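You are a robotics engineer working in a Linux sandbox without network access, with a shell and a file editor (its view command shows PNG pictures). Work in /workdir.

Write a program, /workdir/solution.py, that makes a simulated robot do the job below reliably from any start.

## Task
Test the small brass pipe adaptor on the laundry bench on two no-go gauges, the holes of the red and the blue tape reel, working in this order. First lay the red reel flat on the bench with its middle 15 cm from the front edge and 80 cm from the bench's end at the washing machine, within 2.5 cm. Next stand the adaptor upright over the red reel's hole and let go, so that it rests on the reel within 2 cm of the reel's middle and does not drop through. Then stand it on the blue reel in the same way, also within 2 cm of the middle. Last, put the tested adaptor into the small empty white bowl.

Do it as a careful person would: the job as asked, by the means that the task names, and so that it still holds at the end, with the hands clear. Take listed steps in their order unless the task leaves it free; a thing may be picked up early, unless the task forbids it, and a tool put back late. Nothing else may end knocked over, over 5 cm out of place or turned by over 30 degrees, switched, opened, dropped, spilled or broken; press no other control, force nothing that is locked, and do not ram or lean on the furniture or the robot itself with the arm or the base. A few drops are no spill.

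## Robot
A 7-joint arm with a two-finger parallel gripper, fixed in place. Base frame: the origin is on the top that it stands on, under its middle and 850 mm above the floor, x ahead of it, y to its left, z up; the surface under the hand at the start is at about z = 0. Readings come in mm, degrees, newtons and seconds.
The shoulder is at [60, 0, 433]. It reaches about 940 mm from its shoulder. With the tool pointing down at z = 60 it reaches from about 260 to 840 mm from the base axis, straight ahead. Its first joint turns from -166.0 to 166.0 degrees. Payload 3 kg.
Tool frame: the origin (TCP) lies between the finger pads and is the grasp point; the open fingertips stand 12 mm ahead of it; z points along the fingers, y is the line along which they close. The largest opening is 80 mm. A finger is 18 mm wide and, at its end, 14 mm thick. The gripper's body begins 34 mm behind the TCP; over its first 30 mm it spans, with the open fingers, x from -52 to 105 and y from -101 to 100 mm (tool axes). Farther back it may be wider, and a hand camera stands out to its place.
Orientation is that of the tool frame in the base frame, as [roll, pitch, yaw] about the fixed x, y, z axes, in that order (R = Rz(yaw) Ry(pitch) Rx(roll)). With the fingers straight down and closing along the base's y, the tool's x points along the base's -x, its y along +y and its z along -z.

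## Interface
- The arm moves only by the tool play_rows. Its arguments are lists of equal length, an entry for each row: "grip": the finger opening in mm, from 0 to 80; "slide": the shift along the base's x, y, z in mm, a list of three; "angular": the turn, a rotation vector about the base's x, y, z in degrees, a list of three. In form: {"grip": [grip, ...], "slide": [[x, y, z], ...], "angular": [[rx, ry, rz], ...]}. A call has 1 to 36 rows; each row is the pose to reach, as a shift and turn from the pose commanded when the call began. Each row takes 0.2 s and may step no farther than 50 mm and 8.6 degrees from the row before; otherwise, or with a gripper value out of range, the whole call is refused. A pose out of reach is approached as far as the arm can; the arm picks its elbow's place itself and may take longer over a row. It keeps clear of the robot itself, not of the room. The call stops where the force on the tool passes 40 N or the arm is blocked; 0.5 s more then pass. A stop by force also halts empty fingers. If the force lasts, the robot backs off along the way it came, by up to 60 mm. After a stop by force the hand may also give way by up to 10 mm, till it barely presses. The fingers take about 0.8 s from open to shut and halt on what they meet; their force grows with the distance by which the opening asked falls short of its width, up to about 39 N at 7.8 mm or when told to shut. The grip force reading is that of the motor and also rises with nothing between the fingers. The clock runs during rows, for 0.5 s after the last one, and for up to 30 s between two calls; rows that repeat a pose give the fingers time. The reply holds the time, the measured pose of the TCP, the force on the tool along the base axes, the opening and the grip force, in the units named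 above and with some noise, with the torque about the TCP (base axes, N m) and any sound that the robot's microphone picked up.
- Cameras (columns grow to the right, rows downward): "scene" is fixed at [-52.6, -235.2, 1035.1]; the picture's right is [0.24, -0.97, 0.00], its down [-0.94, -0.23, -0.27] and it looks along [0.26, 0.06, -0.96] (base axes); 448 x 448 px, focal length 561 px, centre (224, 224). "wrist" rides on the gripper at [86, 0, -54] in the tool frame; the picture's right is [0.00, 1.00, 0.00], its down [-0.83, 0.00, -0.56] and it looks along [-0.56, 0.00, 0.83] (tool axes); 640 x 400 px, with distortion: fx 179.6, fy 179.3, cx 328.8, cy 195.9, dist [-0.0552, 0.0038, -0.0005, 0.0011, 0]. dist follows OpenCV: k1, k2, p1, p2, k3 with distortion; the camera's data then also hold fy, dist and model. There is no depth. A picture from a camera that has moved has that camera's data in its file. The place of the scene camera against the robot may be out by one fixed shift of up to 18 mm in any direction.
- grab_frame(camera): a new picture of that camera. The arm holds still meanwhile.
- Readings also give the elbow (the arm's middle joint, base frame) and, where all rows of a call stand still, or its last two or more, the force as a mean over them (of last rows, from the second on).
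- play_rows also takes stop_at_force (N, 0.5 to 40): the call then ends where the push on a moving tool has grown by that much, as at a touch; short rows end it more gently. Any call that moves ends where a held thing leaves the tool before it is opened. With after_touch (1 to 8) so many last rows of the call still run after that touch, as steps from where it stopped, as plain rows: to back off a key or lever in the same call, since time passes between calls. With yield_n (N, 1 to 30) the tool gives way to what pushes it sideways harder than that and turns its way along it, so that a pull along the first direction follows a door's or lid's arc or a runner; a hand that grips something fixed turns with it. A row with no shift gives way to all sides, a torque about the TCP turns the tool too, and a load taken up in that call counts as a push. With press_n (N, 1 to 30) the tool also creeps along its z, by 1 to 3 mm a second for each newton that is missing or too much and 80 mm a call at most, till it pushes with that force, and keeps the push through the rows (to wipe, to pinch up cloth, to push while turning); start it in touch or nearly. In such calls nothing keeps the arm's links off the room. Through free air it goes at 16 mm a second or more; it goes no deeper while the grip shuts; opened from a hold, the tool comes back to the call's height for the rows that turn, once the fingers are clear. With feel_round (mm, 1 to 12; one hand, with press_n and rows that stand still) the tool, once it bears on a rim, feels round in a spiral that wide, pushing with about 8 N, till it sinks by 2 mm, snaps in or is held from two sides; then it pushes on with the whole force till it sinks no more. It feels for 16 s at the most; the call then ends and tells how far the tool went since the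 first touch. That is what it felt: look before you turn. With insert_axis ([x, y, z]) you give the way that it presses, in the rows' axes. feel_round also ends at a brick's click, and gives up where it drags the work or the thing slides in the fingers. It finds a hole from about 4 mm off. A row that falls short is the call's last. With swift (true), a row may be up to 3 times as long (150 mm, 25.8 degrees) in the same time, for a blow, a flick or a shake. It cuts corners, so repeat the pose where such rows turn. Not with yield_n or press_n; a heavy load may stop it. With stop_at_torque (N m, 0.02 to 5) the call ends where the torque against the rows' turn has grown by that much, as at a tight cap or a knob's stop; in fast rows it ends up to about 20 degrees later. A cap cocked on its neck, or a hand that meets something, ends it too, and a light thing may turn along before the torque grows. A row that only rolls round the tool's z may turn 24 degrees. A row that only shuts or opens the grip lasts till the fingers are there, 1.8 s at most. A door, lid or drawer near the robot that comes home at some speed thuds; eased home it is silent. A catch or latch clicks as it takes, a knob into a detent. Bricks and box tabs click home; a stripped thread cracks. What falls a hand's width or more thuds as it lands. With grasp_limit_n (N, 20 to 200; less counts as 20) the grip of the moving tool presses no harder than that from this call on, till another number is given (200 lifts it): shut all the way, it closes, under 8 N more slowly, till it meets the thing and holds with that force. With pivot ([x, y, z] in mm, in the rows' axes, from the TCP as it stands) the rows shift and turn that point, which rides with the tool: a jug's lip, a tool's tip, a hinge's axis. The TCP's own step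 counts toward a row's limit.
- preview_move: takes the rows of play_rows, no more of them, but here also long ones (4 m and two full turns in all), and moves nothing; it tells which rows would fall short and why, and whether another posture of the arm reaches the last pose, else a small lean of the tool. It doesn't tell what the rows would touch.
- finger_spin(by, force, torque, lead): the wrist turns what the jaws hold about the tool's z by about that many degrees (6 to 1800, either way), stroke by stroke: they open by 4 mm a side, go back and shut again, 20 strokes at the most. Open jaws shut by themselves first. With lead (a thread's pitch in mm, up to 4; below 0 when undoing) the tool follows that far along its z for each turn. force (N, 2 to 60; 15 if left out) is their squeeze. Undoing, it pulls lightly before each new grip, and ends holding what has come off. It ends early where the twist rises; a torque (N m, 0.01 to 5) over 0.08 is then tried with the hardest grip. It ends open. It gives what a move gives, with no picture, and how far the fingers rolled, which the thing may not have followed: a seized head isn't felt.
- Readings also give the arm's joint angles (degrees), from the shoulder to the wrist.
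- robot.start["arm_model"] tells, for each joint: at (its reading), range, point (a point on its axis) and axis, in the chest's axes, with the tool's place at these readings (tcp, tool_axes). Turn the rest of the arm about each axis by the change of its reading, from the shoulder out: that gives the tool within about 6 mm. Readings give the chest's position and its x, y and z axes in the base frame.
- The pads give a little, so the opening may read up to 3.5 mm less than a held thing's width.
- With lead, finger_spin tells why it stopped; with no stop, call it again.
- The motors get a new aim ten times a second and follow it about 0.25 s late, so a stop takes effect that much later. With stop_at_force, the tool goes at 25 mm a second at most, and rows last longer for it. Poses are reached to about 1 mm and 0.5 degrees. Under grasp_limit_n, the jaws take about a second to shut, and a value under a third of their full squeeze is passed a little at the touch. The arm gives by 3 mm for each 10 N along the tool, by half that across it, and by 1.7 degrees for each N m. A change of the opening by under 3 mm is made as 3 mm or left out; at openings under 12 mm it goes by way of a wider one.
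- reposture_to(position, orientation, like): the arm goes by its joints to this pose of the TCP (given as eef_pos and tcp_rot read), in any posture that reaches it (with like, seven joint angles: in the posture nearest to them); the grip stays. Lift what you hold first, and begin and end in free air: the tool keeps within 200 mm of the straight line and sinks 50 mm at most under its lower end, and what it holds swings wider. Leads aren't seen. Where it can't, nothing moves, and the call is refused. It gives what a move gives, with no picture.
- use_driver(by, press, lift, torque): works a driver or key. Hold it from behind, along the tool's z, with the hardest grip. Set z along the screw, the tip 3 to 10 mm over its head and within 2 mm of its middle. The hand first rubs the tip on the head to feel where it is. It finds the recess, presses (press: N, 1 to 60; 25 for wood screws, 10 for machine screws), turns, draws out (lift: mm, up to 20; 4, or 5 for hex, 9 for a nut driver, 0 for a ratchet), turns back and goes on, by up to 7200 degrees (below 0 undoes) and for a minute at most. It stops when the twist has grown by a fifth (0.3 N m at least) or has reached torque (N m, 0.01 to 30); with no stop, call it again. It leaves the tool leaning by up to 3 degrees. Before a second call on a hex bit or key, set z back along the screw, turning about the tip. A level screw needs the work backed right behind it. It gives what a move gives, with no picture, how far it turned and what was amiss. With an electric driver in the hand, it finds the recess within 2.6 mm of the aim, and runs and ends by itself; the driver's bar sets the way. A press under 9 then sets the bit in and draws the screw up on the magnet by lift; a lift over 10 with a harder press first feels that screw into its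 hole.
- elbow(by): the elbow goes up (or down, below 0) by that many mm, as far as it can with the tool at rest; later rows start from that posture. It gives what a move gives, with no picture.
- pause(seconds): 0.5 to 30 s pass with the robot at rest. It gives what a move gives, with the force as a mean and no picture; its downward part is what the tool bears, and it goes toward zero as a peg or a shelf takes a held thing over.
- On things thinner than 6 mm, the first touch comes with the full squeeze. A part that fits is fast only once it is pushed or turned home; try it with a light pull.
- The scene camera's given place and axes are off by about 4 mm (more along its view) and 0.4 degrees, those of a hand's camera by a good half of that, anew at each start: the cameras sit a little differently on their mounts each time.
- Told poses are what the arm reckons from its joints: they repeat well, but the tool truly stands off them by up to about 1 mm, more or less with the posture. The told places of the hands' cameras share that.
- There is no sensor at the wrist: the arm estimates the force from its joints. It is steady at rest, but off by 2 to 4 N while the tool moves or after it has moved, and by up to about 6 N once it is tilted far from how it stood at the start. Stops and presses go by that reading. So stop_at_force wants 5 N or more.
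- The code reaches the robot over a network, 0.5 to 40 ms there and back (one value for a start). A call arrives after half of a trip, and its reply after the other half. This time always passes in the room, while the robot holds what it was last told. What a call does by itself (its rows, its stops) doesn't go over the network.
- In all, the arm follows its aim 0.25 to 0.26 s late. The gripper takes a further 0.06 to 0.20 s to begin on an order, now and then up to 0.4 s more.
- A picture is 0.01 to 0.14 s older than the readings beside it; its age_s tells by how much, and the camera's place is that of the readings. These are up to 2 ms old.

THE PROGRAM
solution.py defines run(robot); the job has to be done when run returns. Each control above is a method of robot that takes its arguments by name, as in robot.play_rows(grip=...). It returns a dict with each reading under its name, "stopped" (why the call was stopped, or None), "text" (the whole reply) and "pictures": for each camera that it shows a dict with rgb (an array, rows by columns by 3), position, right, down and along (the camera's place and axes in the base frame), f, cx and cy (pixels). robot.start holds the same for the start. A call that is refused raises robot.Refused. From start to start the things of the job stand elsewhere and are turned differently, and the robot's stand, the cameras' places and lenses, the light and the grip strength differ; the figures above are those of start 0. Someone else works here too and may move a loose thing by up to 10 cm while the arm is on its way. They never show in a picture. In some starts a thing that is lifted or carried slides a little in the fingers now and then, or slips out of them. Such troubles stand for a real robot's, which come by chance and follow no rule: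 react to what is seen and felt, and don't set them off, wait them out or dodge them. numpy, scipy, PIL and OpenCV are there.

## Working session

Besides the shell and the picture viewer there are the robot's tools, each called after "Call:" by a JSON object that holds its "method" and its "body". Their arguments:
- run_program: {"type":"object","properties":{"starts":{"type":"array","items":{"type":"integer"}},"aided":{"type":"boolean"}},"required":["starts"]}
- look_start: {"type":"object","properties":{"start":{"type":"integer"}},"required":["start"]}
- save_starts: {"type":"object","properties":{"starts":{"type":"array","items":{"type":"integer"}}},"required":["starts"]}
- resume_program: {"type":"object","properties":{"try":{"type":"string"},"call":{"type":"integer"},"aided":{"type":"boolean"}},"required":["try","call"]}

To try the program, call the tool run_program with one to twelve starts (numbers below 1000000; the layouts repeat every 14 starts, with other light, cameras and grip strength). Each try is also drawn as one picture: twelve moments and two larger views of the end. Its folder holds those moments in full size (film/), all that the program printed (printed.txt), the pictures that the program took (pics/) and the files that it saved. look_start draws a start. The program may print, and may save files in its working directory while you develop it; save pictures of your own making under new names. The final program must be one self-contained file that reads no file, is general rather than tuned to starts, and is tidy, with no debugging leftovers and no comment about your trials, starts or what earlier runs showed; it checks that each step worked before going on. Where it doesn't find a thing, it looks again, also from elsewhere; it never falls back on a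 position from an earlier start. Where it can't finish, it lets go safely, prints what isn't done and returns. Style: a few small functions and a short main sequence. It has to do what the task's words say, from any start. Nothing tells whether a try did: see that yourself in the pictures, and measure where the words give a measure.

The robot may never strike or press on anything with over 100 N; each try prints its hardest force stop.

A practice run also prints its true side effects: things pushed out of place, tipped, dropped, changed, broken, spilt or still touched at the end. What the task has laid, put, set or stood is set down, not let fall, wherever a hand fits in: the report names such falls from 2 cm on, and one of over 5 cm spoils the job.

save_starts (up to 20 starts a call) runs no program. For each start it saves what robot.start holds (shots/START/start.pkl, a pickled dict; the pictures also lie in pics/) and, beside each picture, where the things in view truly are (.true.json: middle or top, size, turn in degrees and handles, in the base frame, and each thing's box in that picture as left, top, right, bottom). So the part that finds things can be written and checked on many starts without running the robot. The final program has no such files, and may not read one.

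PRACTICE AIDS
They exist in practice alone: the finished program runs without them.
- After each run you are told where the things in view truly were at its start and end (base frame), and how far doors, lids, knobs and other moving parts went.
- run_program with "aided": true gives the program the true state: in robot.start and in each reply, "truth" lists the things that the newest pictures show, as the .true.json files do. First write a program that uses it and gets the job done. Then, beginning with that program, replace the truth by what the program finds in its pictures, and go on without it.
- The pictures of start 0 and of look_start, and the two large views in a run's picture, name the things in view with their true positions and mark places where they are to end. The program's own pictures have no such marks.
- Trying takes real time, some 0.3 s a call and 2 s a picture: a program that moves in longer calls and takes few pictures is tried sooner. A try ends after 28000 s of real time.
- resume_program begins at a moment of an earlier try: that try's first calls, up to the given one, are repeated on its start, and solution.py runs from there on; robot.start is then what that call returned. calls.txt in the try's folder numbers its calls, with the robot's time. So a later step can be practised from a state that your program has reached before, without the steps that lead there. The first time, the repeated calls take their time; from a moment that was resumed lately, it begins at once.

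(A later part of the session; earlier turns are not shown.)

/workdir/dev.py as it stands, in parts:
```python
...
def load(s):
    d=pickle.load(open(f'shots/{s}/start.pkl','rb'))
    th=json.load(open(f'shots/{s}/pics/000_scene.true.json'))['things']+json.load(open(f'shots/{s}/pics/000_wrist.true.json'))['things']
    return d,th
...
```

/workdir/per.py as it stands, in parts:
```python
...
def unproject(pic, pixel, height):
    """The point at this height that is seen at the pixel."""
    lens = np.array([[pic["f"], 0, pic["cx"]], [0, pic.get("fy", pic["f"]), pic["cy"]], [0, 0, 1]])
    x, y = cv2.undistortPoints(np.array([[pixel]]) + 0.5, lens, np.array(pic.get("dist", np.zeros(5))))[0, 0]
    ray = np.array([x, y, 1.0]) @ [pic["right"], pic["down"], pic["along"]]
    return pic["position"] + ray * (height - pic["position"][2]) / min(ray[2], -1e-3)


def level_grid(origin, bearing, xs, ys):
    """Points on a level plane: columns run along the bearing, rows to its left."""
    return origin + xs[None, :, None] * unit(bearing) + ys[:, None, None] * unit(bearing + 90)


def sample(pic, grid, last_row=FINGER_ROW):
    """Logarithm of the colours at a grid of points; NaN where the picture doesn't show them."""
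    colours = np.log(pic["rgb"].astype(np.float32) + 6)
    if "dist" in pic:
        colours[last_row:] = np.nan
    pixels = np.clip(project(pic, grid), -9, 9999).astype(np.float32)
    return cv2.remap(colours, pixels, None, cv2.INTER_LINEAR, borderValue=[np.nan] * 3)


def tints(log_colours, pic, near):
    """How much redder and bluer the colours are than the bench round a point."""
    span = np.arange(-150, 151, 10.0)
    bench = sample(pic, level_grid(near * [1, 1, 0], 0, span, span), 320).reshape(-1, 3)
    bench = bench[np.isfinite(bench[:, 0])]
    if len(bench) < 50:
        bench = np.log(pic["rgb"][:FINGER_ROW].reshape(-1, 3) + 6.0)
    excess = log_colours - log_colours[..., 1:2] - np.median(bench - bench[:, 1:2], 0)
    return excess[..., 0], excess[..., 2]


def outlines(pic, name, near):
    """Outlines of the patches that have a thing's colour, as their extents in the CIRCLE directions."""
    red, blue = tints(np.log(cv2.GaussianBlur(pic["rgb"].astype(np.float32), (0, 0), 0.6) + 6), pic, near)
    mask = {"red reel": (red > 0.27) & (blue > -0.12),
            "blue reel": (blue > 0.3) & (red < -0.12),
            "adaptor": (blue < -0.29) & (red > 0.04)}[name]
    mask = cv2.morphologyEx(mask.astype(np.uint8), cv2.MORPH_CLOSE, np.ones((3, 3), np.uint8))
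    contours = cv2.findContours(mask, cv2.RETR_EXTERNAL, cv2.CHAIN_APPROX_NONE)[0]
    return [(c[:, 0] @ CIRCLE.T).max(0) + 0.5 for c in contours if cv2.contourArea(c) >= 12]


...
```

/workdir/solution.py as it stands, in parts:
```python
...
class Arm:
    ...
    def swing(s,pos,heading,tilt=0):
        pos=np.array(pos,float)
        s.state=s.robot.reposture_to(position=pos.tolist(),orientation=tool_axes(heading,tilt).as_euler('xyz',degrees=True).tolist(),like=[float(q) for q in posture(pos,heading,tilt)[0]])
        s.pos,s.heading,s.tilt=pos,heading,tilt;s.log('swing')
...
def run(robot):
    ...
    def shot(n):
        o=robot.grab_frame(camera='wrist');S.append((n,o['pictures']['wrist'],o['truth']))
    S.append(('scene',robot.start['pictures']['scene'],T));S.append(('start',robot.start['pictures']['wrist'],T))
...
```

```bash
cd /workdir && cat > core.py <<'E'
"""Lays the red reel at its place, stands the adaptor on both reels and puts it into the white bowl.

Lengths are in mm and angles in degrees, in the base frame. The hand's heading is the bearing in
which its camera looks; a positive tilt raises the camera's side.
"""
from collections import namedtuple
from itertools import product

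import cv2
import numpy as np
from scipy.optimize import least_squares
from scipy.spatial.distance import cdist
from scipy.spatial.transform import Rotation

RED, BLUE, ADAPTOR, BOWL = "red reel", "blue reel", "adaptor", "bowl"
FROM_FRONT, FROM_END = 150, 800
REEL_HEIGHT, RIM_HEIGHT, RIM_RADIUS = 15, 64, 72
# The adaptor tips on the hole's edge when it is nearly, but not quite, centred. This far from the
# middle its axis is still over the hole and its foot has a firm seat.
OFF_MIDDLE = 9

# rings: (radius, level) about the centre; hang: height of the TCP over the foot of the held thing.
Shape = namedtuple("Shape", "rings half_height hang width opening")
REEL = Shape([(27, -7.5), (27, 7.5)], 7.5, 14, 54, 80)
SHAPES = {RED: REEL, BLUE: REEL, ADAPTOR: Shape([(10.5, -17), (14.6, -4), (14.6, 4), (10.5, 17)], 17, 35.5, 21, 50)}
Sighting = namedtuple("Sighting", "misfit centre outline")

UP = np.array([0.0, 0.0, 1.0])
SHOULDER = np.array([60.0, 0.0, 433.0])
CIRCLE = np.array([[np.cos(a), np.sin(a)] for a in np.radians(np.arange(0, 360, 15))])
FINGER_ROW, HAND_ROW = 243, 320
LOOK_HEIGHT, CARRY_GAP = 130, 42
HAND = ([(x, y, -34) for x in (-31, 31) for y in range(-100, 101, 20)]
        + [(x, y, z) for x, z in ((-52, -54), (-52, -92), (-45, -140), (75, -47), (105, -47)) for y in (-20, 0, 20)])


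class Setback(Exception):
    """Something didn't go as planned; the step can be tried again."""


# Geometry

def unit(bearing):
    return np.array([np.cos(np.radians(bearing)), np.sin(np.radians(bearing)), 0.0])


def bearing_of(vector):
    return np.degrees(np.arctan2(vector[1], vector[0]))


def apart(a, b):
    return np.linalg.norm((a - b)[..., :2], axis=-1)


def at_height(point, height):
    return np.array([point[0], point[1], height], float)


def lean_of(axis):
    return np.degrees(np.arccos(axis[2]))


def level_grid(origin, bearing, xs, ys):
    """Points on a level plane: columns run along the bearing, rows to its left."""
    return origin + xs[None, :, None] * unit(bearing) + ys[:, None, None] * unit(bearing + 90)


def tool_axes(heading, tilt):
    return Rotation.from_euler("ZY", [heading, tilt + 180], degrees=True)


def outward(point):
    return bearing_of(point - SHOULDER)


def wrist_heading(heading, point):
    """The same heading, counted within the wrist's range at this point."""
    return outward(point) + (heading - outward(point) + 135) % 360 - 135


def reaching_tilt(point):
    """The tilt that brings a very near or far point into reach, with the camera on the outer side."""
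    return np.interp(apart(point, SHOULDER), [170, 320, 750, 883], [-30, 0, 0, 35])


def posture(position, heading, tilt):
    """Joint angles for a pose with the arm in one upright plane, elbow up."""
    upper, fore = 326.6, 392.8
    lean = -tilt * np.cos(np.radians(heading - outward(position)))
    c, s, _ = unit(lean)
    out, up = apart(position, SHOULDER) - 88 * c - 207 * s, position[2] - SHOULDER[2] - 88 * s + 207 * c
    span = np.clip(np.hypot(out, up), 214, 718)
    elbow = np.degrees(np.arccos((upper ** 2 + fore ** 2 - span ** 2) / (2 * upper * fore)))
    shoulder = np.degrees(np.arccos((upper ** 2 + span ** 2 - fore ** 2) / (2 * upper * span)))
    q2, q4 = np.degrees(np.arctan2(out, up)) - shoulder - 14.6, 206.8 - elbow
    return np.array([outward(position), q2, 0, q4, 0, 180 - q2 - q4 - lean, outward(position) - heading])


# Pictures

def project(pic, points):
    """Pixels (column, row) of points."""
    offset = points - pic["position"]
    depth = np.maximum(offset @ pic["along"], 1.0)
    x, y = offset @ pic["right"] / depth, offset @ pic["down"] / depth
    k1, k2, p1, p2, k3 = pic.get("dist", np.zeros(5))
    r2 = x * x + y * y
    gain = 1 + r2 * (k1 + r2 * (k2 + r2 * k3))
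    u = x * gain + 2 * p1 * x * y + p2 * (r2 + 2 * x * x)
    v = y * gain + 2 * p2 * x * y + p1 * (r2 + 2 * y * y)
    return np.stack([pic["f"] * u + pic["cx"] - 0.5, pic.get("fy", pic["f"]) * v + pic["cy"] - 0.5], -1)


def unproject(pic, pixel, height):
    """The point at this height that is seen at the pixel."""
    lens = np.array([[pic["f"], 0, pic["cx"]], [0, pic.get("fy", pic["f"]), pic["cy"]], [0, 0, 1]])
    x, y = cv2.undistortPoints(np.array([[pixel]]) + 0.5, lens, np.array(pic.get("dist", np.zeros(5))))[0, 0]
    ray = np.array([x, y, 1.0]) @ [pic["right"], pic["down"], pic["along"]]
    return pic["position"] + ray * (height - pic["position"][2]) / min(ray[2], -1e-3)


def log_colours(pic):
    return np.log(cv2.GaussianBlur(pic["rgb"].astype(np.float32), (0, 0), 0.6) + 6)


def sample(pic, grid, last_row=FINGER_ROW):
    """Logarithm of the colours at a grid of points; NaN where the picture doesn't show them."""
    colours = log_colours(pic)
    if "dist" in pic:
        colours[last_row:] = np.nan
    pixels = np.clip(project(pic, grid), -9, 9999).astype(np.float32)
    return cv2.remap(colours, pixels, None, cv2.INTER_LINEAR, borderValue=[np.nan] * 3)


def tints(colours, pic, near):
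    """How much redder and bluer the colours are than the bench round a point."""
    span = np.arange(-200, 201, 10.0)
    bench = sample(pic, level_grid(at_height(near, 0), 0, span, span)).reshape(-1, 3)
    bench = bench[np.isfinite(bench[:, 0])]
    if len(bench) < 200:
        bench = log_colours(pic)[:FINGER_ROW].reshape(-1, 3)
    excess = colours - colours[..., 1:2] - np.median(bench - bench[:, 1:2], 0)
    return excess[..., 0], excess[..., 2]


def outlines(pic, name, near):
    """The patches that have a thing's colour, each as its extents in the CIRCLE directions."""
    red, blue = tints(log_colours(pic), pic, near)
    mask = {RED: (red > 0.27) & (blue > -0.12),
            BLUE: (blue > 0.3) & (red < -0.12),
            ADAPTOR: (blue < -0.29) & (red > 0.04)}[name]
    mask = cv2.morphologyEx(mask.astype(np.uint8), cv2.MORPH_CLOSE, np.ones((3, 3), np.uint8))
    contours = cv2.findContours(mask, cv2.RETR_EXTERNAL, cv2.CHAIN_APPROX_NONE)[0]
    return [(c[:, 0] @ CIRCLE.T).max(0) + 0.5 for c in contours if cv2.contourArea(c) >= 12]


def mismatch(pic, outline, name, centre, axis=UP):
    """By how many mm an outline exceeds that of the thing in this pose, direction by direction."""
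    side = np.cross(axis, [0.53, 0.6, 0.6])
    side /= np.linalg.norm(side)
    disc = CIRCLE @ [side, np.cross(axis, side)]
    points = centre + np.concatenate([radius * disc + level * axis for radius, level in SHAPES[name].rings])
    scale = max((centre - pic["position"]) @ pic["along"], 50) / pic["f"]
    return (outline - (project(pic, points) @ CIRCLE.T).max(0)) * scale


def spot(pic, name, near, radius, foot=0):
    """Sightings of a thing that stands at the height foot round a point, the best first."""
    if name == BOWL:
        return spot_bowl(pic, near, radius)
    height, found = foot + SHAPES[name].half_height, []
    for outline in outlines(pic, name, near):
        guess = unproject(pic, 2 * outline @ CIRCLE / len(CIRCLE), height)
        if apart(guess, near) < radius:
            fit = least_squares(lambda xy: mismatch(pic, outline, name, at_height(xy, height)), guess[:2], loss="soft_l1")
            found.append(Sighting(np.abs(fit.fun).mean(), at_height(fit.x, height), outline))
    return sorted((s for s in found if s.misfit < 4.5), key=lambda s: s.misfit)


def spot_bowl(pic, near, radius):
    """The best white disc of the rim's size, as a list of at most one sighting."""
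    span = np.arange(-radius - 80, radius + 81, 2.0)
    grid = level_grid(at_height(near, RIM_HEIGHT), 0, span, span)
    red, blue = tints(sample(pic, grid, HAND_ROW), pic, near)
    white = cv2.GaussianBlur(blue - red, (0, 0), 1.5)
    slope = np.nan_to_num(np.gradient(white))
    slope /= np.hypot(*slope) + 0.005
    y, x = np.mgrid[-80:81:2.0, -80:81:2.0]
    r = np.hypot(x, y) + 1e-6
    ring, disc = np.exp(-((r - RIM_RADIUS) / 2.5) ** 2), r < RIM_RADIUS
    roundness = -sum(cv2.filter2D(s, -1, ring * d / r / ring.sum()) for s, d in zip(slope, (y, x)))
    filled = cv2.filter2D(np.float32(np.abs(white - 0.2) < 0.17), -1, disc / disc.sum())
    score = (roundness * (filled > 0.6))[40:-40, 40:-40]
    row, column = np.unravel_index(score.argmax(), score.shape)
    return [Sighting(1 - score.max(), grid[row + 40, column + 40], None)] if score.max() > 0.45 else []


def adaptor_pose(pics, near):
    """Centre and axis of the adaptor from two pictures, or None."""
    def axis_of(p):
        return Rotation.from_rotvec([p[3], p[4], 0]).apply(UP)

    def errors(p, pair):
        return np.concatenate([mismatch(pic, s.outline, ADAPTOR, p[:3], axis_of(p)) for pic, s in zip(pics, pair)])

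    leans = [np.zeros(3)] + [1.4 * unit(bearing) for bearing in (0, 45, 90, 135)]
    pairs = product(*(spot(pic, ADAPTOR, near, 160)[:3] for pic in pics))
    fits = [least_squares(errors, np.r_[a.centre, lean[:2]], loss="soft_l1", x_scale=[1, 1, 1, .05, .05], args=[(a, b)])
            for a, b in pairs if apart(a.centre, b.centre) < 25 for lean in leans]
    best = min((fit for fit in fits if 4 < fit.x[2] < 45), key=lambda fit: fit.cost, default=None)
    if best is None or np.abs(best.fun).mean() > 1.6:
        return None
    return best.x[:3], axis_of(best.x) * np.copysign(1, axis_of(best.x)[2])


def edge_votes(pic, grid):
    """For each column of the grid: how evenly the picture turns darker and less yellow across it."""
    def step(values, width):
        return cv2.filter2D(values, -1, np.r_[np.ones(width), 0, -np.ones(width)][None] / width)

    colours = sample(pic, grid)
    darker, greyer = step(colours[..., 1], 3), step(colours @ np.float32([-1, 2, -1]), 5)
    votes = np.clip(darker / 0.08, -1, 1) + np.clip(greyer / 0.03, -1, 1)
    votes *= (np.abs(darker) < 0.4) & (np.abs(greyer) < 0.1)
    return np.nansum(votes, 0) / (np.isfinite(votes).sum(0) + 15)


def front_edge(pics, inside):
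    """A point of the bench's front edge and the bearing that leads out over it, or None."""
    across, along = np.arange(10, 400, 2.0), np.arange(-450, 451, 5.0)

    def line(bearing):
        score = np.mean([edge_votes(pic, level_grid(inside, bearing, across, along)) for pic in pics], 0)
        return score.max(), bearing, across[score.argmax()]

    rough = max(map(line, np.arange(0, 360, 2.0)))[1]
    score, bearing, distance = max(map(line, rough + np.arange(-2, 2, 0.1)))
    return (inside + distance * unit(bearing), bearing) if score > 0.85 else None


def washer_end(pic, middle, bearing):
    """How far along the bearing the bench ends in a dark gap before a white top, or None."""
    def ahead(values, distance):
        return np.roll(values, -distance // 2, -1)

    along = np.arange(0, 1400, 2.0)
    colours = sample(pic, level_grid(middle, bearing, along, np.arange(-300, 300, 4.0)), HAND_ROW)
    red, blue = tints(colours, pic, pic["position"])
    light, white, beige = colours[..., 1], blue - red, (np.hypot(red, blue) < 0.07).mean(0)
    depth = np.minimum(ahead(light, -20), ahead(light, 28) - 0.1) - light
    gap = (depth > 0.15) & (np.abs(ahead(white, -20)) < 0.13)
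    for beyond in (28, 50):
        gap &= ahead(light, beyond) > ahead(light, -20)
        gap &= np.abs(ahead(white, beyond) - ahead(white, -20) - 0.16) < 0.12
    bench_goes_on = np.mean([ahead(beige, beyond) for beyond in range(30, 200, 10)], 0) > 0.3
    score = np.where(gap, np.sqrt(np.abs(depth)), 0).sum(0) * ~bench_goes_on
    half_gap = 6
    return along[score.argmax()] - half_gap if score.max() > 11 else None


# Motion

class Arm:
    """Moves the hand, and keeps its commanded pose and what it holds."""

    def __init__(self, robot):
        self.robot, self.opening, self.held = robot, 80, None
        self.adopt(robot.start)

    def adopt(self, reading):
        self.position = np.array(reading["eef_pos"], float)
        self.axes = Rotation.from_euler("xyz", reading["tcp_rot"], degrees=True)
        x_axis, y_axis, _ = self.axes.as_matrix().T
        self.heading = wrist_heading(bearing_of(y_axis) - 90, self.position)
        self.tilt = np.degrees(np.arcsin(x_axis[2]))

    def arrive(self, reading, position, heading, tilt):
        """Takes note of a move's end and tells whether it got all the way."""
        self.position, self.heading, self.tilt, self.axes = position, heading, tilt, tool_axes(heading, tilt)
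        reached = not reading["stopped"] and np.linalg.norm(position - reading["eef_pos"]) < 4
        if not reached:
            self.adopt(reading)
        if self.held and reading["width"] < SHAPES[self.held].width - 10:
            lost, self.held = self.held, None
            raise Setback(f"the {lost} slipped out of the fingers")
        return reached

    def glide(self, position, heading=None, tilt=None, step=30, **guard):
        """Moves in a straight line; without a force guard, a stop is a setback."""
        start = np.r_[self.position, self.heading, self.tilt]
        end = np.r_[position, self.heading if heading is None else heading, self.tilt if tilt is None else tilt]
        way = end - start
        if np.abs(way).max() < 0.5:
            return True
        if abs(way[3]) > 120:
            self.glide(*np.split(start + way / 2, [3])[:1], *(start + way / 2)[3:])
            return self.glide(position, heading, tilt)
        count = int(min(35, np.ceil(max(np.linalg.norm(way[:3]) / step, np.linalg.norm(way[3:]) / 7))))
        rows = np.outer(np.r_[1:count + 1, count] / count, way)
        turns = [(tool_axes(*(start + row)[3:]) * self.axes.inv()).as_rotvec(degrees=True).tolist() for row in rows]
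        reading = self.robot.play_rows(grip=[self.opening] * len(rows), slide=rows[:, :3].tolist(), angular=turns, **guard)
        reached = self.arrive(reading, end[:3], *end[3:])
        if reading["stopped"] and not guard:
            raise Setback(f"a move was stopped: {reading['stopped']}")
        return reached

    def swing(self, position, heading, tilt):
        """Moves by the joints, so that the elbow stays over the line from the shoulder to the hand."""
        try:
            reading = self.robot.reposture_to(position=position.tolist(), like=posture(position, heading, tilt).tolist(),
                                              orientation=tool_axes(heading, tilt).as_euler("xyz", degrees=True).tolist())
        except self.robot.Refused:
            self.glide(position, heading, tilt)
        else:
            self.arrive(reading, position, heading, tilt)

    def rise(self, height):
        self.glide(at_height(self.position, max(self.position[2], height)))

    def lower(self, position, slack):
        """Goes slowly to a position or till it touches, which may be up to slack short of it."""
        for _ in range(2):
            self.glide(position, step=2.5 if self.held else 5, stop_at_force=7)
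            if np.linalg.norm(self.position - position) < slack:
                return
        raise Setback("something is in the hand's way")

    def jaws(self, opening):
        self.opening = opening
        return self.robot.play_rows(grip=[opening], slide=[[0, 0, 0]], angular=[[0, 0, 0]])["width"]

    def grasp(self, name):
        if not -5 < self.jaws(0) - SHAPES[name].width < 12:
            self.jaws(SHAPES[name].opening)
            raise Setback(f"the fingers missed the {name}")
        self.held = name

    def release(self, opening):
        """Opens, and draws the fingers back along their own line."""
        self.held = None
        self.jaws(opening)
        self.glide(self.position + 30 * (self.axes.apply(-UP) if self.tilt > 40 else UP), step=10)
        self.rise(LOOK_HEIGHT)


class Job:
    """What is known of the bench and the things on it, and the ways to handle them."""

    def __init__(self, robot):
        self.robot, self.arm = robot, Arm(robot)
        self.picture = robot.start["pictures"]["scene"]
        aim = unproject(self.picture, np.array([self.picture["cx"], self.picture["cy"]], float), 0)
        sightings = {name: spot(self.picture, name, aim, 600) for name in (RED, BLUE, BOWL, ADAPTOR)}
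        self.places = {name: seen[0].centre for name, seen in sightings.items() if seen}
        self.hub = at_height(np.mean([self.places[n] for n in (RED, BLUE) if n in self.places] or [aim], 0), 0)
        span = np.arange(-600, 601, 6.0)
        self.cells = level_grid(self.hub, 0, span, span)
        self.taken = np.zeros(self.cells.shape[:2], bool)
        self.adaptor_axis, self.edge, self.front, self.goal = UP, None, None, None

    # Getting about

    def inward(self, point):
        return (self.edge - point) @ unit(self.front)

    def safe_height(self, target):
        if not self.arm.held:
            return LOOK_HEIGHT
        path = np.linspace(self.arm.position, target, 30)
        over_bowl = apart(path, self.places[BOWL]).min() < RIM_RADIUS + 60
        return SHAPES[self.arm.held].hang + (RIM_HEIGHT + 18 if over_bowl else CARRY_GAP)

    def travel(self, target, heading, tilt):
        """Goes to the target, or to the lowest safe height over it."""
        arm = self.arm
        by_joints = not arm.held and (abs(heading - arm.heading) > 100 or max(arm.position[2], target[2]) > 290)
        height = 170 if by_joints else self.safe_height(target)
        arm.rise(height)
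        (arm.swing if by_joints else arm.glide)(at_height(target, max(target[2], height)), heading, tilt)

    def crowding(self, position, heading, tilt, opening, ignore=0):
        """How near the hand in this pose comes to the bowl and to anything farther off than ignore."""
        fingers = [(x, side * (opening / 2 + y), z) for x in (-9, 0, 9) for side in (-1, 1)
                   for y, z in ((0, 12), (14, 12), (27, -22))]
        points = position + tool_axes(heading, tilt).apply(HAND + fingers + [(0, 0, 30)])
        things = self.cells[self.taken & (self.inward(self.cells) > 0) & (apart(self.cells, position) > ignore)]
        near_things = np.clip(1 - cdist(points[:, :2], things[:, :2]).min(1, initial=99) / 20, 0, 1)
        near_bowl = np.clip(1 - (apart(points, self.places[BOWL]) - RIM_RADIUS) / 30, 0, 1)
        risk = np.interp(points[:, 2], [35, 45, 90, 110], [1, 0.04, 0.04, 0])
        return risk @ near_things ** 2 + (points[:, 2] < RIM_HEIGHT + 14) @ near_bowl ** 2

    def free_heading(self, position, tilt, opening):
        turns = range(-90, 201, 10) if abs(tilt) < 3 else [180]
        return outward(position) + min(turns, key=lambda turn: 0.003 * abs(turn - 180) + self.crowding(
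            position, outward(position) + turn, tilt, opening, ignore=38))

    # Looking

    def snap(self):
        """Takes a picture with the hand's camera; with an empty hand, notes which cells are taken."""
        pic = self.picture = self.robot.grab_frame(camera="wrist")["pictures"]["wrist"]
        if not self.arm.held:
            red, blue = tints(sample(pic, self.cells), pic, self.arm.position)
            seen = np.isfinite(red) & (apart(self.cells, pic["position"]) < 1.3 * pic["position"][2])
            self.taken[seen] = np.hypot(red, blue)[seen] > 0.24
        return pic

    def look(self, point, height=LOOK_HEIGHT, aside=0):
        """Pictures a point from nearly above it, with the fingers out of the way."""
        reach = np.clip(apart(point, SHOULDER) - 35, 230 if height <= LOOK_HEIGHT else 330, 840)
        position = at_height(SHOULDER + reach * unit(outward(point) + np.degrees(aside / reach)), height)
        self.travel(position, outward(position) + 180, reaching_tilt(position))
        self.arm.glide(at_height(position, max(height, self.safe_height(position))))
        return self.snap()

    def measure(self, name, guess):
        """The thing's centre as seen from over a guessed place, or None."""
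        if name == ADAPTOR:
            pose = adaptor_pose([self.look(guess, aside=aside) for aside in (-45, 45)], guess)
            centre, self.adaptor_axis = pose or (None, UP)
            return centre
        low = self.arm.held and name != BOWL
        seen = spot(self.look(guess, 0 if low else LOOK_HEIGHT), name, guess, 160)
        return seen[0].centre if seen else None

    def guesses(self, name):
        """Where a thing may be: where it was last seen, then what ever wider looks show."""
        def pictures():
            yield self.picture
            yield self.robot.grab_frame(camera="scene")["pictures"]["scene"]
            for shift in (0, -200, 200, -400, 400):
                yield self.look(self.edge - 170 * unit(self.front) + shift * unit(self.front + 90), 260)

        if name in self.places:
            yield self.places[name]
        for pic in pictures():
            yield from [s.centre for s in spot(pic, name, self.hub, 600) if -10 < self.inward(s.centre) < 360][:2]

    def locate(self, name):
        for guess in self.guesses(name):
            centre = self.measure(name, guess)
            if centre is not None and apart(centre, guess) > 30:
                centre = self.measure(name, centre)
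            if centre is not None:
                self.places[name] = centre
                return centre
        raise Setback(f"the {name} is nowhere to be seen")

    def find_front_edge(self):
        pics, heading = [], outward(self.hub)
        for shift, height in ((0, 300), (150, 230), (-80, 330), (60, 180)):
            self.arm.swing(self.hub + shift * unit(heading) + height * UP, heading, 0)
            pics.append(self.snap())
            edge = len(pics) > 1 and front_edge(pics[-2:], self.hub)
            if edge:
                return edge
        raise Setback("the bench's front edge is nowhere to be seen")

    def find_goal(self):
        """Looks along the bench for the washing machine and measures out the red reel's place."""
        for side, (depth, height) in product((90, -90), ((260, 390), (290, 360), (200, 390))):
            bearing = self.front + side
            row = [self.edge - depth * unit(self.front) + shift * unit(bearing) for shift in range(-200, 200, 20)]
            position = at_height([p for p in row if 330 < apart(p, SHOULDER) < 670][-1], height)
            self.travel(position, wrist_heading(bearing, position), -10)
            end = washer_end(self.snap(), self.edge - 300 * unit(self.front), bearing)
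            if end is not None:
                return self.edge - FROM_FRONT * unit(self.front) + (end - FROM_END) * unit(bearing)
        raise Setback("the bench's end at the washing machine is nowhere to be seen")

    # Handling

    def take(self, name, position, heading, tilt, foot=None):
        """Grasps at a position; given the height of its foot, a last look corrects the thing's place."""
        self.travel(position, heading, tilt)
        self.arm.jaws(SHAPES[name].opening)
        self.arm.glide(position + 40 * UP)
        seen = spot(self.snap(), name, self.places[name], 20, foot or 0)
        if not seen:
            raise Setback(f"the {name} has been moved")
        if foot is not None:
            position = at_height(seen[0].centre, position[2])
            self.arm.glide(position + 40 * UP)
        self.arm.lower(position, slack=4)
        self.arm.grasp(name)

    def pick(self, name):
        """Grasps a standing thing from above; returns the tilt at which it hangs upright."""
        centre, shape = self.places[name], SHAPES[name]
        foot = REEL_HEIGHT if centre[2] - shape.half_height > REEL_HEIGHT / 2 else 0
        tilt = reaching_tilt(centre)
        position = at_height(centre, foot + shape.hang + 0.12 * abs(tilt))
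        self.take(name, position, self.free_heading(position, tilt, shape.opening), tilt, foot)
        return tilt

    def set_down(self, point, heading, tilt):
        """Lowers the held thing till it rests at the point, and lets go."""
        shape = SHAPES[self.arm.held]
        rest = point + shape.hang * UP
        self.travel(rest, heading, tilt)
        self.arm.lower(rest - 7 * UP, slack=18)
        self.arm.release(shape.opening)

    def set_aside(self, tilt):
        """Sets the held thing down on the nearest free patch of the bench."""
        shape, steep = SHAPES[self.arm.held], tilt > 25
        spots, turn = self.cells[::4, ::4].reshape(-1, 3), 0 if steep else 180
        reach = apart(spots, SHOULDER)
        spots = spots[(reach > 340) & (reach < (500 if steep else 740))
                      & (np.abs(self.inward(spots) - 160) < 100) & (apart(spots, self.goal) > 75)]
        best = min(spots, key=lambda p: 0.002 * apart(p, self.arm.position)
                   + self.crowding(p + shape.hang * UP, outward(p) + turn, tilt, shape.opening))
        if steep:
            self.travel(best, outward(best), 0)
        self.set_down(best, outward(best) + turn, tilt)

    def stand_up_adaptor(self):
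        """Takes a leaning or lying adaptor by its upper end and tips the hand till it stands."""
        centre, axis = self.places[ADAPTOR], self.adaptor_axis
        lean = lean_of(axis)
        tilt = -np.clip(lean - 65, 0, 15)
        grips = [(centre + 15 * end, wrist_heading(bearing_of(-end), centre)) for end in [axis, -axis][:1 + (lean > 70)]]
        position, heading = min(grips, key=lambda grip: (abs(grip[1] - outward(centre) - 45) > 155)
                                + self.crowding(*grip, tilt, 50, ignore=38))
        heading = np.clip(heading, outward(centre) - 110, outward(centre) + 200)
        self.take(ADAPTOR, at_height(position, max(position[2] + 1, 16)), heading, tilt)
        self.set_aside(min(lean + tilt, 65))
        self.locate(ADAPTOR)

    def pick_adaptor(self):
        for _ in range(3):
            if lean_of(self.adaptor_axis) < 18:
                return self.pick(ADAPTOR)
            self.stand_up_adaptor()
        raise Setback("the adaptor doesn't stand")

    def free_hand(self):
        if self.arm.held:
            self.set_aside(0)
        self.arm.rise(LOOK_HEIGHT)
        if self.arm.opening < 50:
            self.arm.jaws(50)

    # The steps, each with its check

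    def surveyed(self):
        return self.goal is not None and BOWL in self.places

    def survey(self):
        self.edge, self.front = self.find_front_edge()
        self.goal = self.find_goal()
        self.locate(BOWL)

    def reel_laid(self):
        return apart(self.locate(RED), self.goal) < 9

    def lay_reel(self):
        pic = self.look(self.goal)
        for name, room in ((BLUE, 58), (ADAPTOR, 48)):
            if spot(pic, name, self.goal, room):
                self.locate(name)
                self.set_aside(self.pick_adaptor() if name == ADAPTOR else self.pick(name))
                return
        tilt = self.pick(RED)
        self.set_down(self.goal, self.free_heading(self.goal + REEL.hang * UP, tilt, REEL.opening), tilt)
        self.places[RED] = self.goal

    def stands_on(self, reel):
        centre = self.locate(ADAPTOR)
        seen = spot(self.picture, reel, centre, 30)
        return bool(seen) and apart(centre, seen[0].centre) < 16 and lean_of(self.adaptor_axis) < 18

    def stand_on(self, reel):
        tilt = self.pick_adaptor()
        middle = at_height(self.locate(reel), REEL_HEIGHT)
        sideways = self.arm.axes.apply([0, 1, 0])
        point = middle + (OFF_MIDDLE + self.held_offset()) * sideways
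        self.set_down(point, self.arm.heading, tilt)
        self.places[ADAPTOR] = point
        self.robot.pause(seconds=1.5)

    def held_offset(self):
        """How far the hand's camera errs along the fingers' line, judged by the held adaptor."""
        centre = self.arm.position + self.arm.axes.apply([0, 0, 18])
        errors = [mismatch(self.picture, outline, ADAPTOR, centre) for outline in outlines(self.picture, ADAPTOR, centre)]
        best = min(errors, key=lambda error: np.abs(error).mean(), default=np.full(len(CIRCLE), 99))
        return (best[len(CIRCLE) // 2] - best[0]) / 2 if np.abs(best).mean() < 6 else 0

    def in_bowl(self):
        centre = self.locate(ADAPTOR)
        return bool(spot(self.picture, BOWL, centre, 50))

    def put_in_bowl(self):
        """Reaches as deep into the bowl as its rim allows; a far bowl is entered aslant, short of its middle."""
        self.pick_adaptor()
        middle = self.locate(BOWL)
        reach, tilt = apart(middle, SHOULDER), reaching_tilt(middle)
        if reach > 920:
            raise Setback("the bowl is out of reach")
        short, height = (np.interp(reach, [170, 320, 750, 883, 913], values)
                         for values in ([-25, 0, 0, 25, 45], [55, 36, 36, 58, 80]))
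        position = at_height(middle - short * unit(outward(middle)), height)
        self.travel(position, outward(middle) + 180, tilt)
        self.arm.lower(position, slack=18)
        self.arm.release(30)
        self.places[ADAPTOR] = middle

    def achieve(self, done, act, *args):
        """Repeats an action till its check holds; tells whether it came to that."""
        for tries_left in range(7, -1, -1):
            try:
                self.free_hand()
                if done(*args):
                    return True
                if tries_left:
                    act(*args)
            except (Setback, self.robot.Refused) as setback:
                print("Setback:", setback)
        return False


def run(robot):
    job = Job(robot)
    steps = [("measure out the red reel's place", job.surveyed, job.survey),
             ("lay the red reel there", job.reel_laid, job.lay_reel),
             ("stand the adaptor on the red reel", job.stands_on, job.stand_on, RED),
             ("stand the adaptor on the blue reel", job.stands_on, job.stand_on, BLUE),
             ("put the adaptor into the bowl", job.in_bowl, job.put_in_bowl),
             ("see that the red reel is still at its place", job.reel_laid, job.lay_reel)]
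    while steps and job.achieve(*steps[0][1:]):
        print("Done:", steps.pop(0)[0])
    for words, *_ in steps:
        print("Not done:", words)
E
cat > hook.py <<'E'


# ---- development hook
_run = run
def run(robot):
    import traceback
    np.set_printoptions(precision=1, suppress=True, linewidth=200)
    log = open('log.txt', 'w'); truth = {}; n = [0]
    KEYS = {'brass pipe fitting': 'A', 'small bowl': 'W'}
    def note(r):
        reels = 0
        for t in r.get('truth') or []:
            k = KEYS.get(t['name'])
            if 'reel' in t['name']: k = t['name']
            if k: truth[k] = (np.array(t['centre']), t.get('tilt'))
    class P:
        Refused = robot.Refused; start = robot.start
        def __getattr__(s, name):
            def call(**k):
                n[0] += 1
                try: r = getattr(robot, name)(**k)
                except robot.Refused as e:
                    print(n[0], name, 'REFUSED', e, file=log); raise
                note(r)
                if name == 'grab_frame': print(n[0], 'pic', k['camera'], [(t['name'][:9], t['centre'], t.get('tilt')) for t in r.get('truth') or [] if t['name'] in KEYS or 'reel' in t['name']], file=log)
                else: print(n[0], name[:5], 't', r.get('time_s'), r['eef_pos'], r['tcp_rot'], 'w', r['width'], 'F', r['ft_force'], 'q3', r['joint angles'][2], r['stopped'] or '', file=log)
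                log.flush(); return r
            return call
    def wrap(name):
        f = getattr(Job, name)
        def g(s, *a, **k):
            try: r = f(s, *a, **k)
            except Setback as e:
                print('   !', name, e, file=log); raise
            print('   >', name, *[np.round(x, 1) if not isinstance(x, str) and x is not None else x for x in a], '=', r, ('lean %.0f' % lean_of(s.adaptor_axis)) if a[:1] == (ADAPTOR,) and name == 'measure' else '', file=log); return r
        setattr(Job, name, g)
    for name in ('measure', 'find_goal', 'find_front_edge', 'held_offset', 'stands_on', 'in_bowl', 'reel_laid', 'free_heading', 'set_down', 'take'): wrap(name)
    try: _run(P())
    except Exception: traceback.print_exc()
E
cat core.py hook.py > solution.py && python3 -c "
import core,dev,time,numpy as np
class R: pass
for s in range(40):
    d,T=dev.load(s);r=R();r.start=d;t=time.time();j=core.Job(r)
    g=lambda n:[np.array(t['centre'],float) for t in T if n in t['name']]
    print(s,{k[:3]:int(min(core.apart(v,x) for x in g({'adaptor':'fitting','bowl':'small bowl'}.get(k,'reel')))) for k,v in j.places.items()},end=' ')
print([t['name'] for t in T if 'reel' in t['name']])
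"
```

```text
0 {'red': 1, 'blu': 2, 'bow': 5, 'ada': 1} 1 {'red': 4, 'blu': 3, 'bow': 5, 'ada': 4} 2 {'red': 4, 'blu': 4, 'bow': 8, 'ada': 6} 3 {'red': 5, 'blu': 4, 'bow': 3, 'ada': 5} 4 {'red': 12, 'blu': 13, 'bow': 11, 'ada': 12} 5 {'red': 7, 'blu': 8, 'bow': 7, 'ada': 7} 6 {'red': 7, 'blu': 7, 'bow': 1, 'ada': 8} 7 {'red': 7, 'blu': 8, 'bow': 3, 'ada': 5} 8 {'red': 8, 'blu': 8, 'bow': 10, 'ada': 9} 9 {'red': 0, 'blu': 0, 'bow': 4, 'ada': 0} 10 {'red': 5, 'blu': 4, 'bow': 9, 'ada': 5} 11 {'red': 13, 'blu': 14, 'bow': 13, 'ada': 12} 12 {'red': 5, 'blu': 4, 'bow': 5, 'ada': 7} 13 {'red': 9, 'blu': 8, 'bow': 10, 'ada': 10} 14 {'red': 5, 'blu': 5, 'bow': 1, 'ada': 6} 15 {'red': 7, 'blu': 10, 'bow': 11, 'ada': 11} 16 {'red': 12, 'blu': 12, 'bow': 7, 'ada': 9} 17 {'red': 5, 'blu': 5, 'bow': 4, 'ada': 3} 18 {'red': 3, 'blu': 2, 'bow': 1, 'ada': 0} 19 {'red': 5, 'blu': 5, 'bow': 5, 'ada': 4} 20 {'red': 3, 'blu': 3, 'bow': 7, 'ada': 2} 21 {'red': 10, 'blu': 6, 'bow': 7, 'ada': 9} 22 {'red': 16, 'blu': 16, 'bow': 12, 'ada': 15} 23 {'red': 4, 'blu': 4, 'bow': 5, 'ada': 5} 24 {'red': 6, 'blu': 5, 'bow': 4, 'ada': 7} 25 {'red': 10, 'blu': 8, 'bow': 3, 'ada': 9} 26 {'red': 13, 'blu': 13, 'bow': 12, 'ada': 13} 27 {'red': 12, 'blu': 13, 'bow': 10, 'ada': 10} 28 {'red': 10, 'blu': 9, 'bow': 12, 'ada': 12} 29 {'red': 12, 'blu': 13, 'bow': 18, 'ada': 15} 30 {'red': 12, 'blu': 11, 'bow': 9, 'ada': 10} 31 {'red': 1, 'blu': 3, 'bow': 5, 'ada': 1} 32 {'red': 3, 'blu': 2, 'bow': 8, 'ada': 5} 33 {'red': 8, 'blu': 9, 'bow': 9, 'ada': 10} 34 {'red': 5, 'blu': 5, 'bow': 6, 'ada': 4} 35 {'red': 7, 'blu': 6, 'bow': 7, 'ada': 8} 36 {'red': 6, 'blu': 4, 'bow': 5, 'ada': 5} 37 {'red': 11, 'blu': 10, 'bow': 9, 'ada': 8} 38 {'red': 8, 'blu': 7, 'bow': 4, 'ada': 9} 39 {'red': 3, 'blu': 5, 'bow': 8, 'ada':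 4} ['thread tape reel', 'thread tape reel', 'thread tape reel', 'thread tape reel']
```

Call:
{"method": "run_program", "body": {"starts": [2,0,1], "aided": true}}

```text
start 2: the program ran to its end; ended at 27 s after 17 calls; force stops 0; side effects: none; picture: runs/010_start2/film.png
truly, at the start (base frame, mm): thread tape reel middle [324.0, 337.0, 8.0], turned -127.0 degrees; laundry bench top [576.0, 265.0, 0.0], turned -135.0 degrees; brass pipe fitting middle [342.0, 503.0, 17.0], turned -105.0 degrees; thread tape reel middle [431.0, 346.0, 8.0], turned -135.0 degrees; small bowl middle [509.0, 604.0, 33.0], turned -164.0 degrees
truly, at the end (base frame, mm): thread tape reel middle [324.0, 337.0, 8.0], turned -127.0 degrees; laundry bench top [576.0, 265.0, 0.0], turned -135.0 degrees; brass pipe fitting middle [342.0, 503.0, 17.0], turned -105.0 degrees; thread tape reel middle [431.0, 346.0, 8.0], turned -135.0 degrees; small bowl middle [509.0, 604.0, 33.0], turned -164.0 degrees; rechargeable battery middle [512.0, 286.0, 7.0], turned -135.0 degrees; rechargeable battery middle [579.0, 332.0, 7.0], turned -135.0 degrees; stain brush middle [449.0, 216.0, 17.0], turned -127.0 degrees; finger ring middle [629.0, 417.0, 4.0], turned -135.0 degrees; olive soap bar middle [375.0, 134.0, 15.0], turned -141.0 degrees; left charger spring contact middle [630.0, 210.0, 23.0], slid to -0.0 (shut 0.0, open 4.0); right charger spring contact middle [596.0, 176.0, 23.0], slid to -0.0 (shut 0.0, open 4.0); bangle middle [707.0, 453.0, 4.0], turned -135.0 degrees; battery charger middle [636.0, 170.0, 16.0], turned -135.0 degrees; dosing cup middle [304.0, 35.0, 49.0], turned -135.0 degrees
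truly, parts that move: ultrasonic bath lid turns from 0 (shut) to 105 (open) degrees: -0 at the start, -0 to -0 on the way, -0 at the end; left charger spring contact slides from 0 (shut) to 4 (open) mm: -0 at the start, -0 to -0 on the way, -0 at the end; right charger spring contact slides from 0 (shut) to 4 (open) mm: -0 at the start, -0 to -0 on the way, -0 at the end; washing liquid dispenser pump slides from 0 (shut) to 13 (open) mm: -0 at the start, -0 to -0 on the way, -0 at the end; left arm of the reading glasses turns from 0 (shut) to 92 (open) degrees: -0 at the start, -0 to -0 on the way, -0 at the end; dosing scale tare button slides from 0 (shut) to 2 (open) mm: -0 at the start, -0 to -0 on the way, -0 at the end
Done: measure out the red reel's place
Traceback (most recent call last):
  File "solution.py", line 671, in run
    try: _run(P())
         ~~~~^^^^^
  File "solution.py", line 630, in run
    while steps and job.achieve(*steps[0][1:]):
                    ~~~~~~~~~~~^^^^^^^^^^^^^^^
  File "solution.py", line 616, in achieve
    act(*args)
    ~~~^^^^^^^
  File "solution.py", line 564, in lay_reel
    tilt = self.pick(RED)
  File "solution.py", line 493, in pick
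    self.take(name, position, self.free_heading(position, tilt, shape.opening), tilt, foot)
                              ~~~~~~~~~~~~~~~~~^^^^^^^^^^^^^^^^^^^^^^^^^^^^^^^
  File "solution.py", line 668, in g
    print('   >', name, *[np.round(x, 1) if not isinstance(x, str) and x is not None else x for x in a], '=', r, ('lean %.0f' % lean_of(s.adaptor_axis)) if a[:1] == (ADAPTOR,) and name == 'measure' else '', file=log); return r
                                                                                                                                                            ^^^^^^^^^^^^^^^^^^^
ValueError: The truth value of an array with more than one element is ambiguous. Use a.any() or a.all()

start 0: the program ran to its end; ended at 19 s after 13 calls; force stops 0; side effects: none; picture: runs/010_start0/film.png
truly, at the start (base frame, mm): thread tape reel middle [366.0, -402.0, 8.0], turned -129.0 degrees; laundry bench top [442.0, -131.0, 0.0], turned -45.0 degrees; brass pipe fitting middle [387.0, -472.0, 17.0], turned -46.0 degrees; thread tape reel middle [363.0, -292.0, 8.0], turned 136.0 degrees; small bowl middle [121.0, -200.0, 33.0], turned 87.0 degrees; ultrasonic bath lid middle [345.0, 161.0, 136.0], turned to -0.0 degrees (shut 0.0, open 105.0)
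truly, at the end (base frame, mm): thread tape reel middle [366.0, -402.0, 8.0], turned -129.0 degrees; laundry bench top [442.0, -131.0, 0.0], turned -45.0 degrees; brass pipe fitting middle [387.0, -472.0, 17.0], turned -46.0 degrees; thread tape reel middle [363.0, -292.0, 8.0], turned 136.0 degrees; small bowl middle [121.0, -200.0, 33.0], turned 87.0 degrees; finger ring middle [290.0, -78.0, 4.0], turned -45.0 degrees; rechargeable battery middle [375.0, -128.0, 7.0], turned -45.0 degrees; rechargeable battery middle [421.0, -195.0, 7.0], turned -45.0 degrees; bangle middle [255.0, 0.0, 4.0], turned -45.0 degrees; stain brush middle [491.0, -258.0, 17.0], turned -37.0 degrees; left charger spring contact middle [497.0, -77.0, 23.0], slid to -0.0 (shut 0.0, open 4.0); right charger spring contact middle [531.0, -111.0, 23.0], slid to -0.0 (shut 0.0, open 4.0); olive soap bar middle [573.0, -332.0, 15.0], turned -51.0 degrees; battery charger middle [537.0, -71.0, 16.0], turned -45.0 degrees; right arm of the reading glasses middle [149.0, 107.0, 15.0], turned to -0.0 degrees (shut 0.0, open 92.0); reading glasses middle [145.0, 103.0, 8.0], turned -41.0 degrees
truly, parts that move: ultrasonic bath lid turns from 0 (shut) to 105 (open) degrees: -0 at the start, -0 to -0 on the way, -0 at the end; right charger spring contact slides from 0 (shut) to 4 (open) mm: -0 at the start, -0 to -0 on the way, -0 at the end; left charger spring contact slides from 0 (shut) to 4 (open) mm: -0 at the start, -0 to -0 on the way, -0 at the end; dosing scale tare button slides from 0 (shut) to 2 (open) mm: -0 at the start, -0 to -0 on the way, -0 at the end; washing liquid dispenser pump slides from 0 (shut) to 13 (open) mm: -0 at the start, -0 to -0 on the way, -0 at the end; ultrasonic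 start button slides from 0 (shut) to 3 (open) mm: -0 at the start, -0 to -0 on the way, -0 at the end; right arm of the reading glasses turns from 0 (shut) to 92 (open) degrees: -0 at the start, -0 to -0 on the way, -0 at the end; left arm of the reading glasses turns from 0 (shut) to 92 (open) degrees: -0 at the start, -0 to -0 on the way, -0 at the end
Done: measure out the red reel's place
Traceback (most recent call last):
  File "solution.py", line 671, in run
    try: _run(P())
         ~~~~^^^^^
  File "solution.py", line 630, in run
    while steps and job.achieve(*steps[0][1:]):
                    ~~~~~~~~~~~^^^^^^^^^^^^^^^
  File "solution.py", line 616, in achieve
    act(*args)
    ~~~^^^^^^^
  File "solution.py", line 564, in lay_reel
    tilt = self.pick(RED)
  File "solution.py", line 493, in pick
    self.take(name, position, self.free_heading(position, tilt, shape.opening), tilt, foot)
                              ~~~~~~~~~~~~~~~~~^^^^^^^^^^^^^^^^^^^^^^^^^^^^^^^
  File "solution.py", line 668, in g
    print('   >', name, *[np.round(x, 1) if not isinstance(x, str) and x is not None else x for x in a], '=', r, ('lean %.0f' % lean_of(s.adaptor_axis)) if a[:1] == (ADAPTOR,) and name == 'measure' else '', file=log); return r
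                                                                                                                                                            ^^^^^^^^^^^^^^^^^^^
ValueError: The truth value of an array with more than one element is ambiguous. Use a.any() or a.all()

start 1: the program ran to its end; ended at 22 s after 13 calls; force stops 0; side effects: none; picture: runs/010_start1/film.png
truly, at the start (base frame, mm): thread tape reel middle [505.0, 33.0, 8.0], turned -79.0 degrees; laundry bench top [645.0, -220.0, 0.0], turned 180.0 degrees; brass pipe fitting middle [803.0, -22.0, 17.0], turned -125.0 degrees; thread tape reel middle [600.0, -60.0, 8.0], turned 180.0 degrees; small bowl middle [942.0, 54.0, 33.0], turned 41.0 degrees
truly, at the end (base frame, mm): thread tape reel middle [505.0, 33.0, 8.0], turned -79.0 degrees; laundry bench top [645.0, -220.0, 0.0], turned 180.0 degrees; brass pipe fitting middle [803.0, -22.0, 17.0], turned -125.0 degrees; thread tape reel middle [600.0, -60.0, 8.0], turned 180.0 degrees; small bowl middle [942.0, 54.0, 33.0], turned 41.0 degrees; rechargeable battery middle [614.0, -160.0, 7.0], turned 180.0 degrees; rechargeable battery middle [694.0, -175.0, 7.0], turned 180.0 degrees; stain brush middle [520.0, -165.0, 17.0], turned -172.0 degrees; finger ring middle [790.0, -150.0, 4.0], turned 180.0 degrees; olive soap bar middle [410.0, -170.0, 15.0], turned 174.0 degrees; left charger spring contact middle [644.0, -297.0, 23.0], slid to -0.0 (shut 0.0, open 4.0); right charger spring contact middle [596.0, -297.0, 23.0], slid to -0.0 (shut 0.0, open 4.0); bangle middle [870.0, -180.0, 4.0], turned 180.0 degrees; battery charger middle [620.0, -330.0, 16.0], turned 180.0 degrees; dosing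 cup middle [290.0, -190.0, 49.0], turned 180.0 degrees; reading glasses middle [1020.0, -175.0, 8.0], turned -176.0 degrees
truly, parts that move: ultrasonic bath lid turns from 0 (shut) to 105 (open) degrees: -0 at the start, -0 to -0 on the way, -0 at the end; right arm of the reading glasses turns from 0 (shut) to 92 (open) degrees: -0 at the start, -0 to -0 on the way, -0 at the end; left arm of the reading glasses turns from 0 (shut) to 92 (open) degrees: -0 at the start, -0 to -0 on the way, -0 at the end; left charger spring contact slides from 0 (shut) to 4 (open) mm: -0 at the start, -0 to -0 on the way, -0 at the end; right charger spring contact slides from 0 (shut) to 4 (open) mm: -0 at the start, -0 to -0 on the way, -0 at the end; washing liquid dispenser pump slides from 0 (shut) to 13 (open) mm: -0 at the start, -0 to -0 on the way, -0 at the end; dosing scale tare button slides from 0 (shut) to 2 (open) mm: -0 at the start, -0 to -0 on the way, -0 at the end; ultrasonic start button slides from 0 (shut) to 3 (open) mm: -0 at the start, -0 to -0 on the way, -0 at the end
Done: measure out the red reel's place
Traceback (most recent call last):
  File "solution.py", line 671, in run
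    try: _run(P())
         ~~~~^^^^^
  File "solution.py", line 630, in run
    while steps and job.achieve(*steps[0][1:]):
                    ~~~~~~~~~~~^^^^^^^^^^^^^^^
  File "solution.py", line 616, in achieve
    act(*args)
    ~~~^^^^^^^
  File "solution.py", line 564, in lay_reel
    tilt = self.pick(RED)
  File "solution.py", line 493, in pick
    self.take(name, position, self.free_heading(position, tilt, shape.opening), tilt, foot)
                              ~~~~~~~~~~~~~~~~~^^^^^^^^^^^^^^^^^^^^^^^^^^^^^^^
  File "solution.py", line 668, in g
    print('   >', name, *[np.round(x, 1) if not isinstance(x, str) and x is not None else x for x in a], '=', r, ('lean %.0f' % lean_of(s.adaptor_axis)) if a[:1] == (ADAPTOR,) and name == 'measure' else '', file=log); return r
                                                                                                                                                            ^^^^^^^^^^^^^^^^^^^
ValueError: The truth value of an array with more than one element is ambiguous. Use a.any() or a.all()
```

```bash
cd /workdir && sed -i "s/if a\[:1\] == (ADAPTOR,) and name == 'measure' else/if name == 'measure' and a[0] == ADAPTOR else/" hook.py && cat core.py hook.py > solution.py; cat runs/010_start2/log.txt | cut -c1-220
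```

```text
1 repos t 2.8 [375.0, 344.1, 300.2] [179.9, -0.1, -132.8] w 80.0 F [0.2, -0.4, 0.8] q3 -13.4 
2 pic wrist [('thread ta', [324.0, 337.0, 8.0], 0), ('brass pip', [342.0, 503.0, 17.0], 0), ('thread ta', [431.0, 346.0, 8.0], 0), ('small bow', [509.0, 604.0, 33.0], 0)]
3 repos t 4.4 [475.8, 455.1, 229.2] [-179.8, -0.2, -132.4] w 80.0 F [0.5, -1.3, 1.0] q3 -0.4 
4 pic wrist [('thread ta', [324.0, 337.0, 8.0], 0), ('brass pip', [342.0, 503.0, 17.0], 0), ('thread ta', [431.0, 346.0, 8.0], 0), ('small bow', [509.0, 604.0, 33.0], 0)]
5 repos t 7.8 [320.7, 285.3, 330.0] [180.0, 0.0, -132.4] w 80.0 F [0.8, -1.0, 0.9] q3 0.6 
6 pic wrist [('thread ta', [324.0, 337.0, 8.0], 0), ('brass pip', [342.0, 503.0, 17.0], 0), ('thread ta', [431.0, 346.0, 8.0], 0), ('small bow', [509.0, 604.0, 33.0], 0)]
7 repos t 11.1 [415.4, 389.5, 180.3] [180.0, -0.1, -132.5] w 80.0 F [0.8, 0.3, 0.9] q3 1.4 
8 pic wrist [('thread ta', [324.0, 337.0, 8.0], 0), ('brass pip', [342.0, 503.0, 17.0], 0), ('thread ta', [431.0, 346.0, 8.0], 0), ('small bow', [509.0, 604.0, 33.0], 0)]
   > find_front_edge = (array([251.6, 470.4,   0. ]), np.float64(134.4)) 
9 repos t 17.4 [334.0, 186.8, 389.9] [179.9, 10.0, 44.3] w 80.0 F [0.4, -0.6, 1.6] q3 -0.4 
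10 pic wrist [('thread ta', [324.0, 337.0, 8.0], 0), ('brass pip', [342.0, 503.0, 17.0], 0), ('thread ta', [431.0, 346.0, 8.0], 0), ('small bow', [509.0, 604.0, 33.0], 0)]
   > find_goal = [435.2 440.2   0. ] 
11 repos t 20.5 [486.5, 584.5, 169.2] [-179.9, 0.2, 54.1] w 80.0 F [0.6, -1.0, 0.9] q3 2.7 
12 play_ t 21.6 [485.9, 584.3, 130.1] [-179.9, 0.2, 54.1] w 80.0 F [0.7, -1.3, 0.1] q3 3.1 
13 pic wrist [('thread ta', [324.0, 337.0, 8.0], 0), ('brass pip', [342.0, 503.0, 17.0], 0), ('thread ta', [431.0, 346.0, 8.0], 0), ('small bow', [509.0, 604.0, 33.0], 0)]
   > measure bowl [506.9 612.5  64. ] = [508.9 604.5  64. ] 
14 play_ t 24.7 [299.6, 311.3, 130.4] [-179.7, -0.1, 52.6] w 80.0 F [0.3, 0.5, 0.6] q3 2.9 
15 pic wrist [('thread ta', [324.0, 337.0, 8.0], 0), ('brass pip', [342.0, 503.0, 17.0], 0), ('thread ta', [431.0, 346.0, 8.0], 0), ('small bow', [509.0, 604.0, 33.0], 0)]
   > measure red reel [320.4 339.4   7.5] = [326.8 335.7   7.5] 
   > reel_laid = False 
16 play_ t 26.7 [412.2, 413.0, 129.6] [-179.9, 0.1, 49.9] w 80.0 F [-0.2, -1.2, 0.8] q3 2.5 
17 pic wrist [('thread ta', [324.0, 337.0, 8.0], 0), ('brass pip', [342.0, 503.0, 17.0], 0), ('thread ta', [431.0, 346.0, 8.0], 0), ('small bow', [509.0, 604.0, 33.0], 0)]
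```

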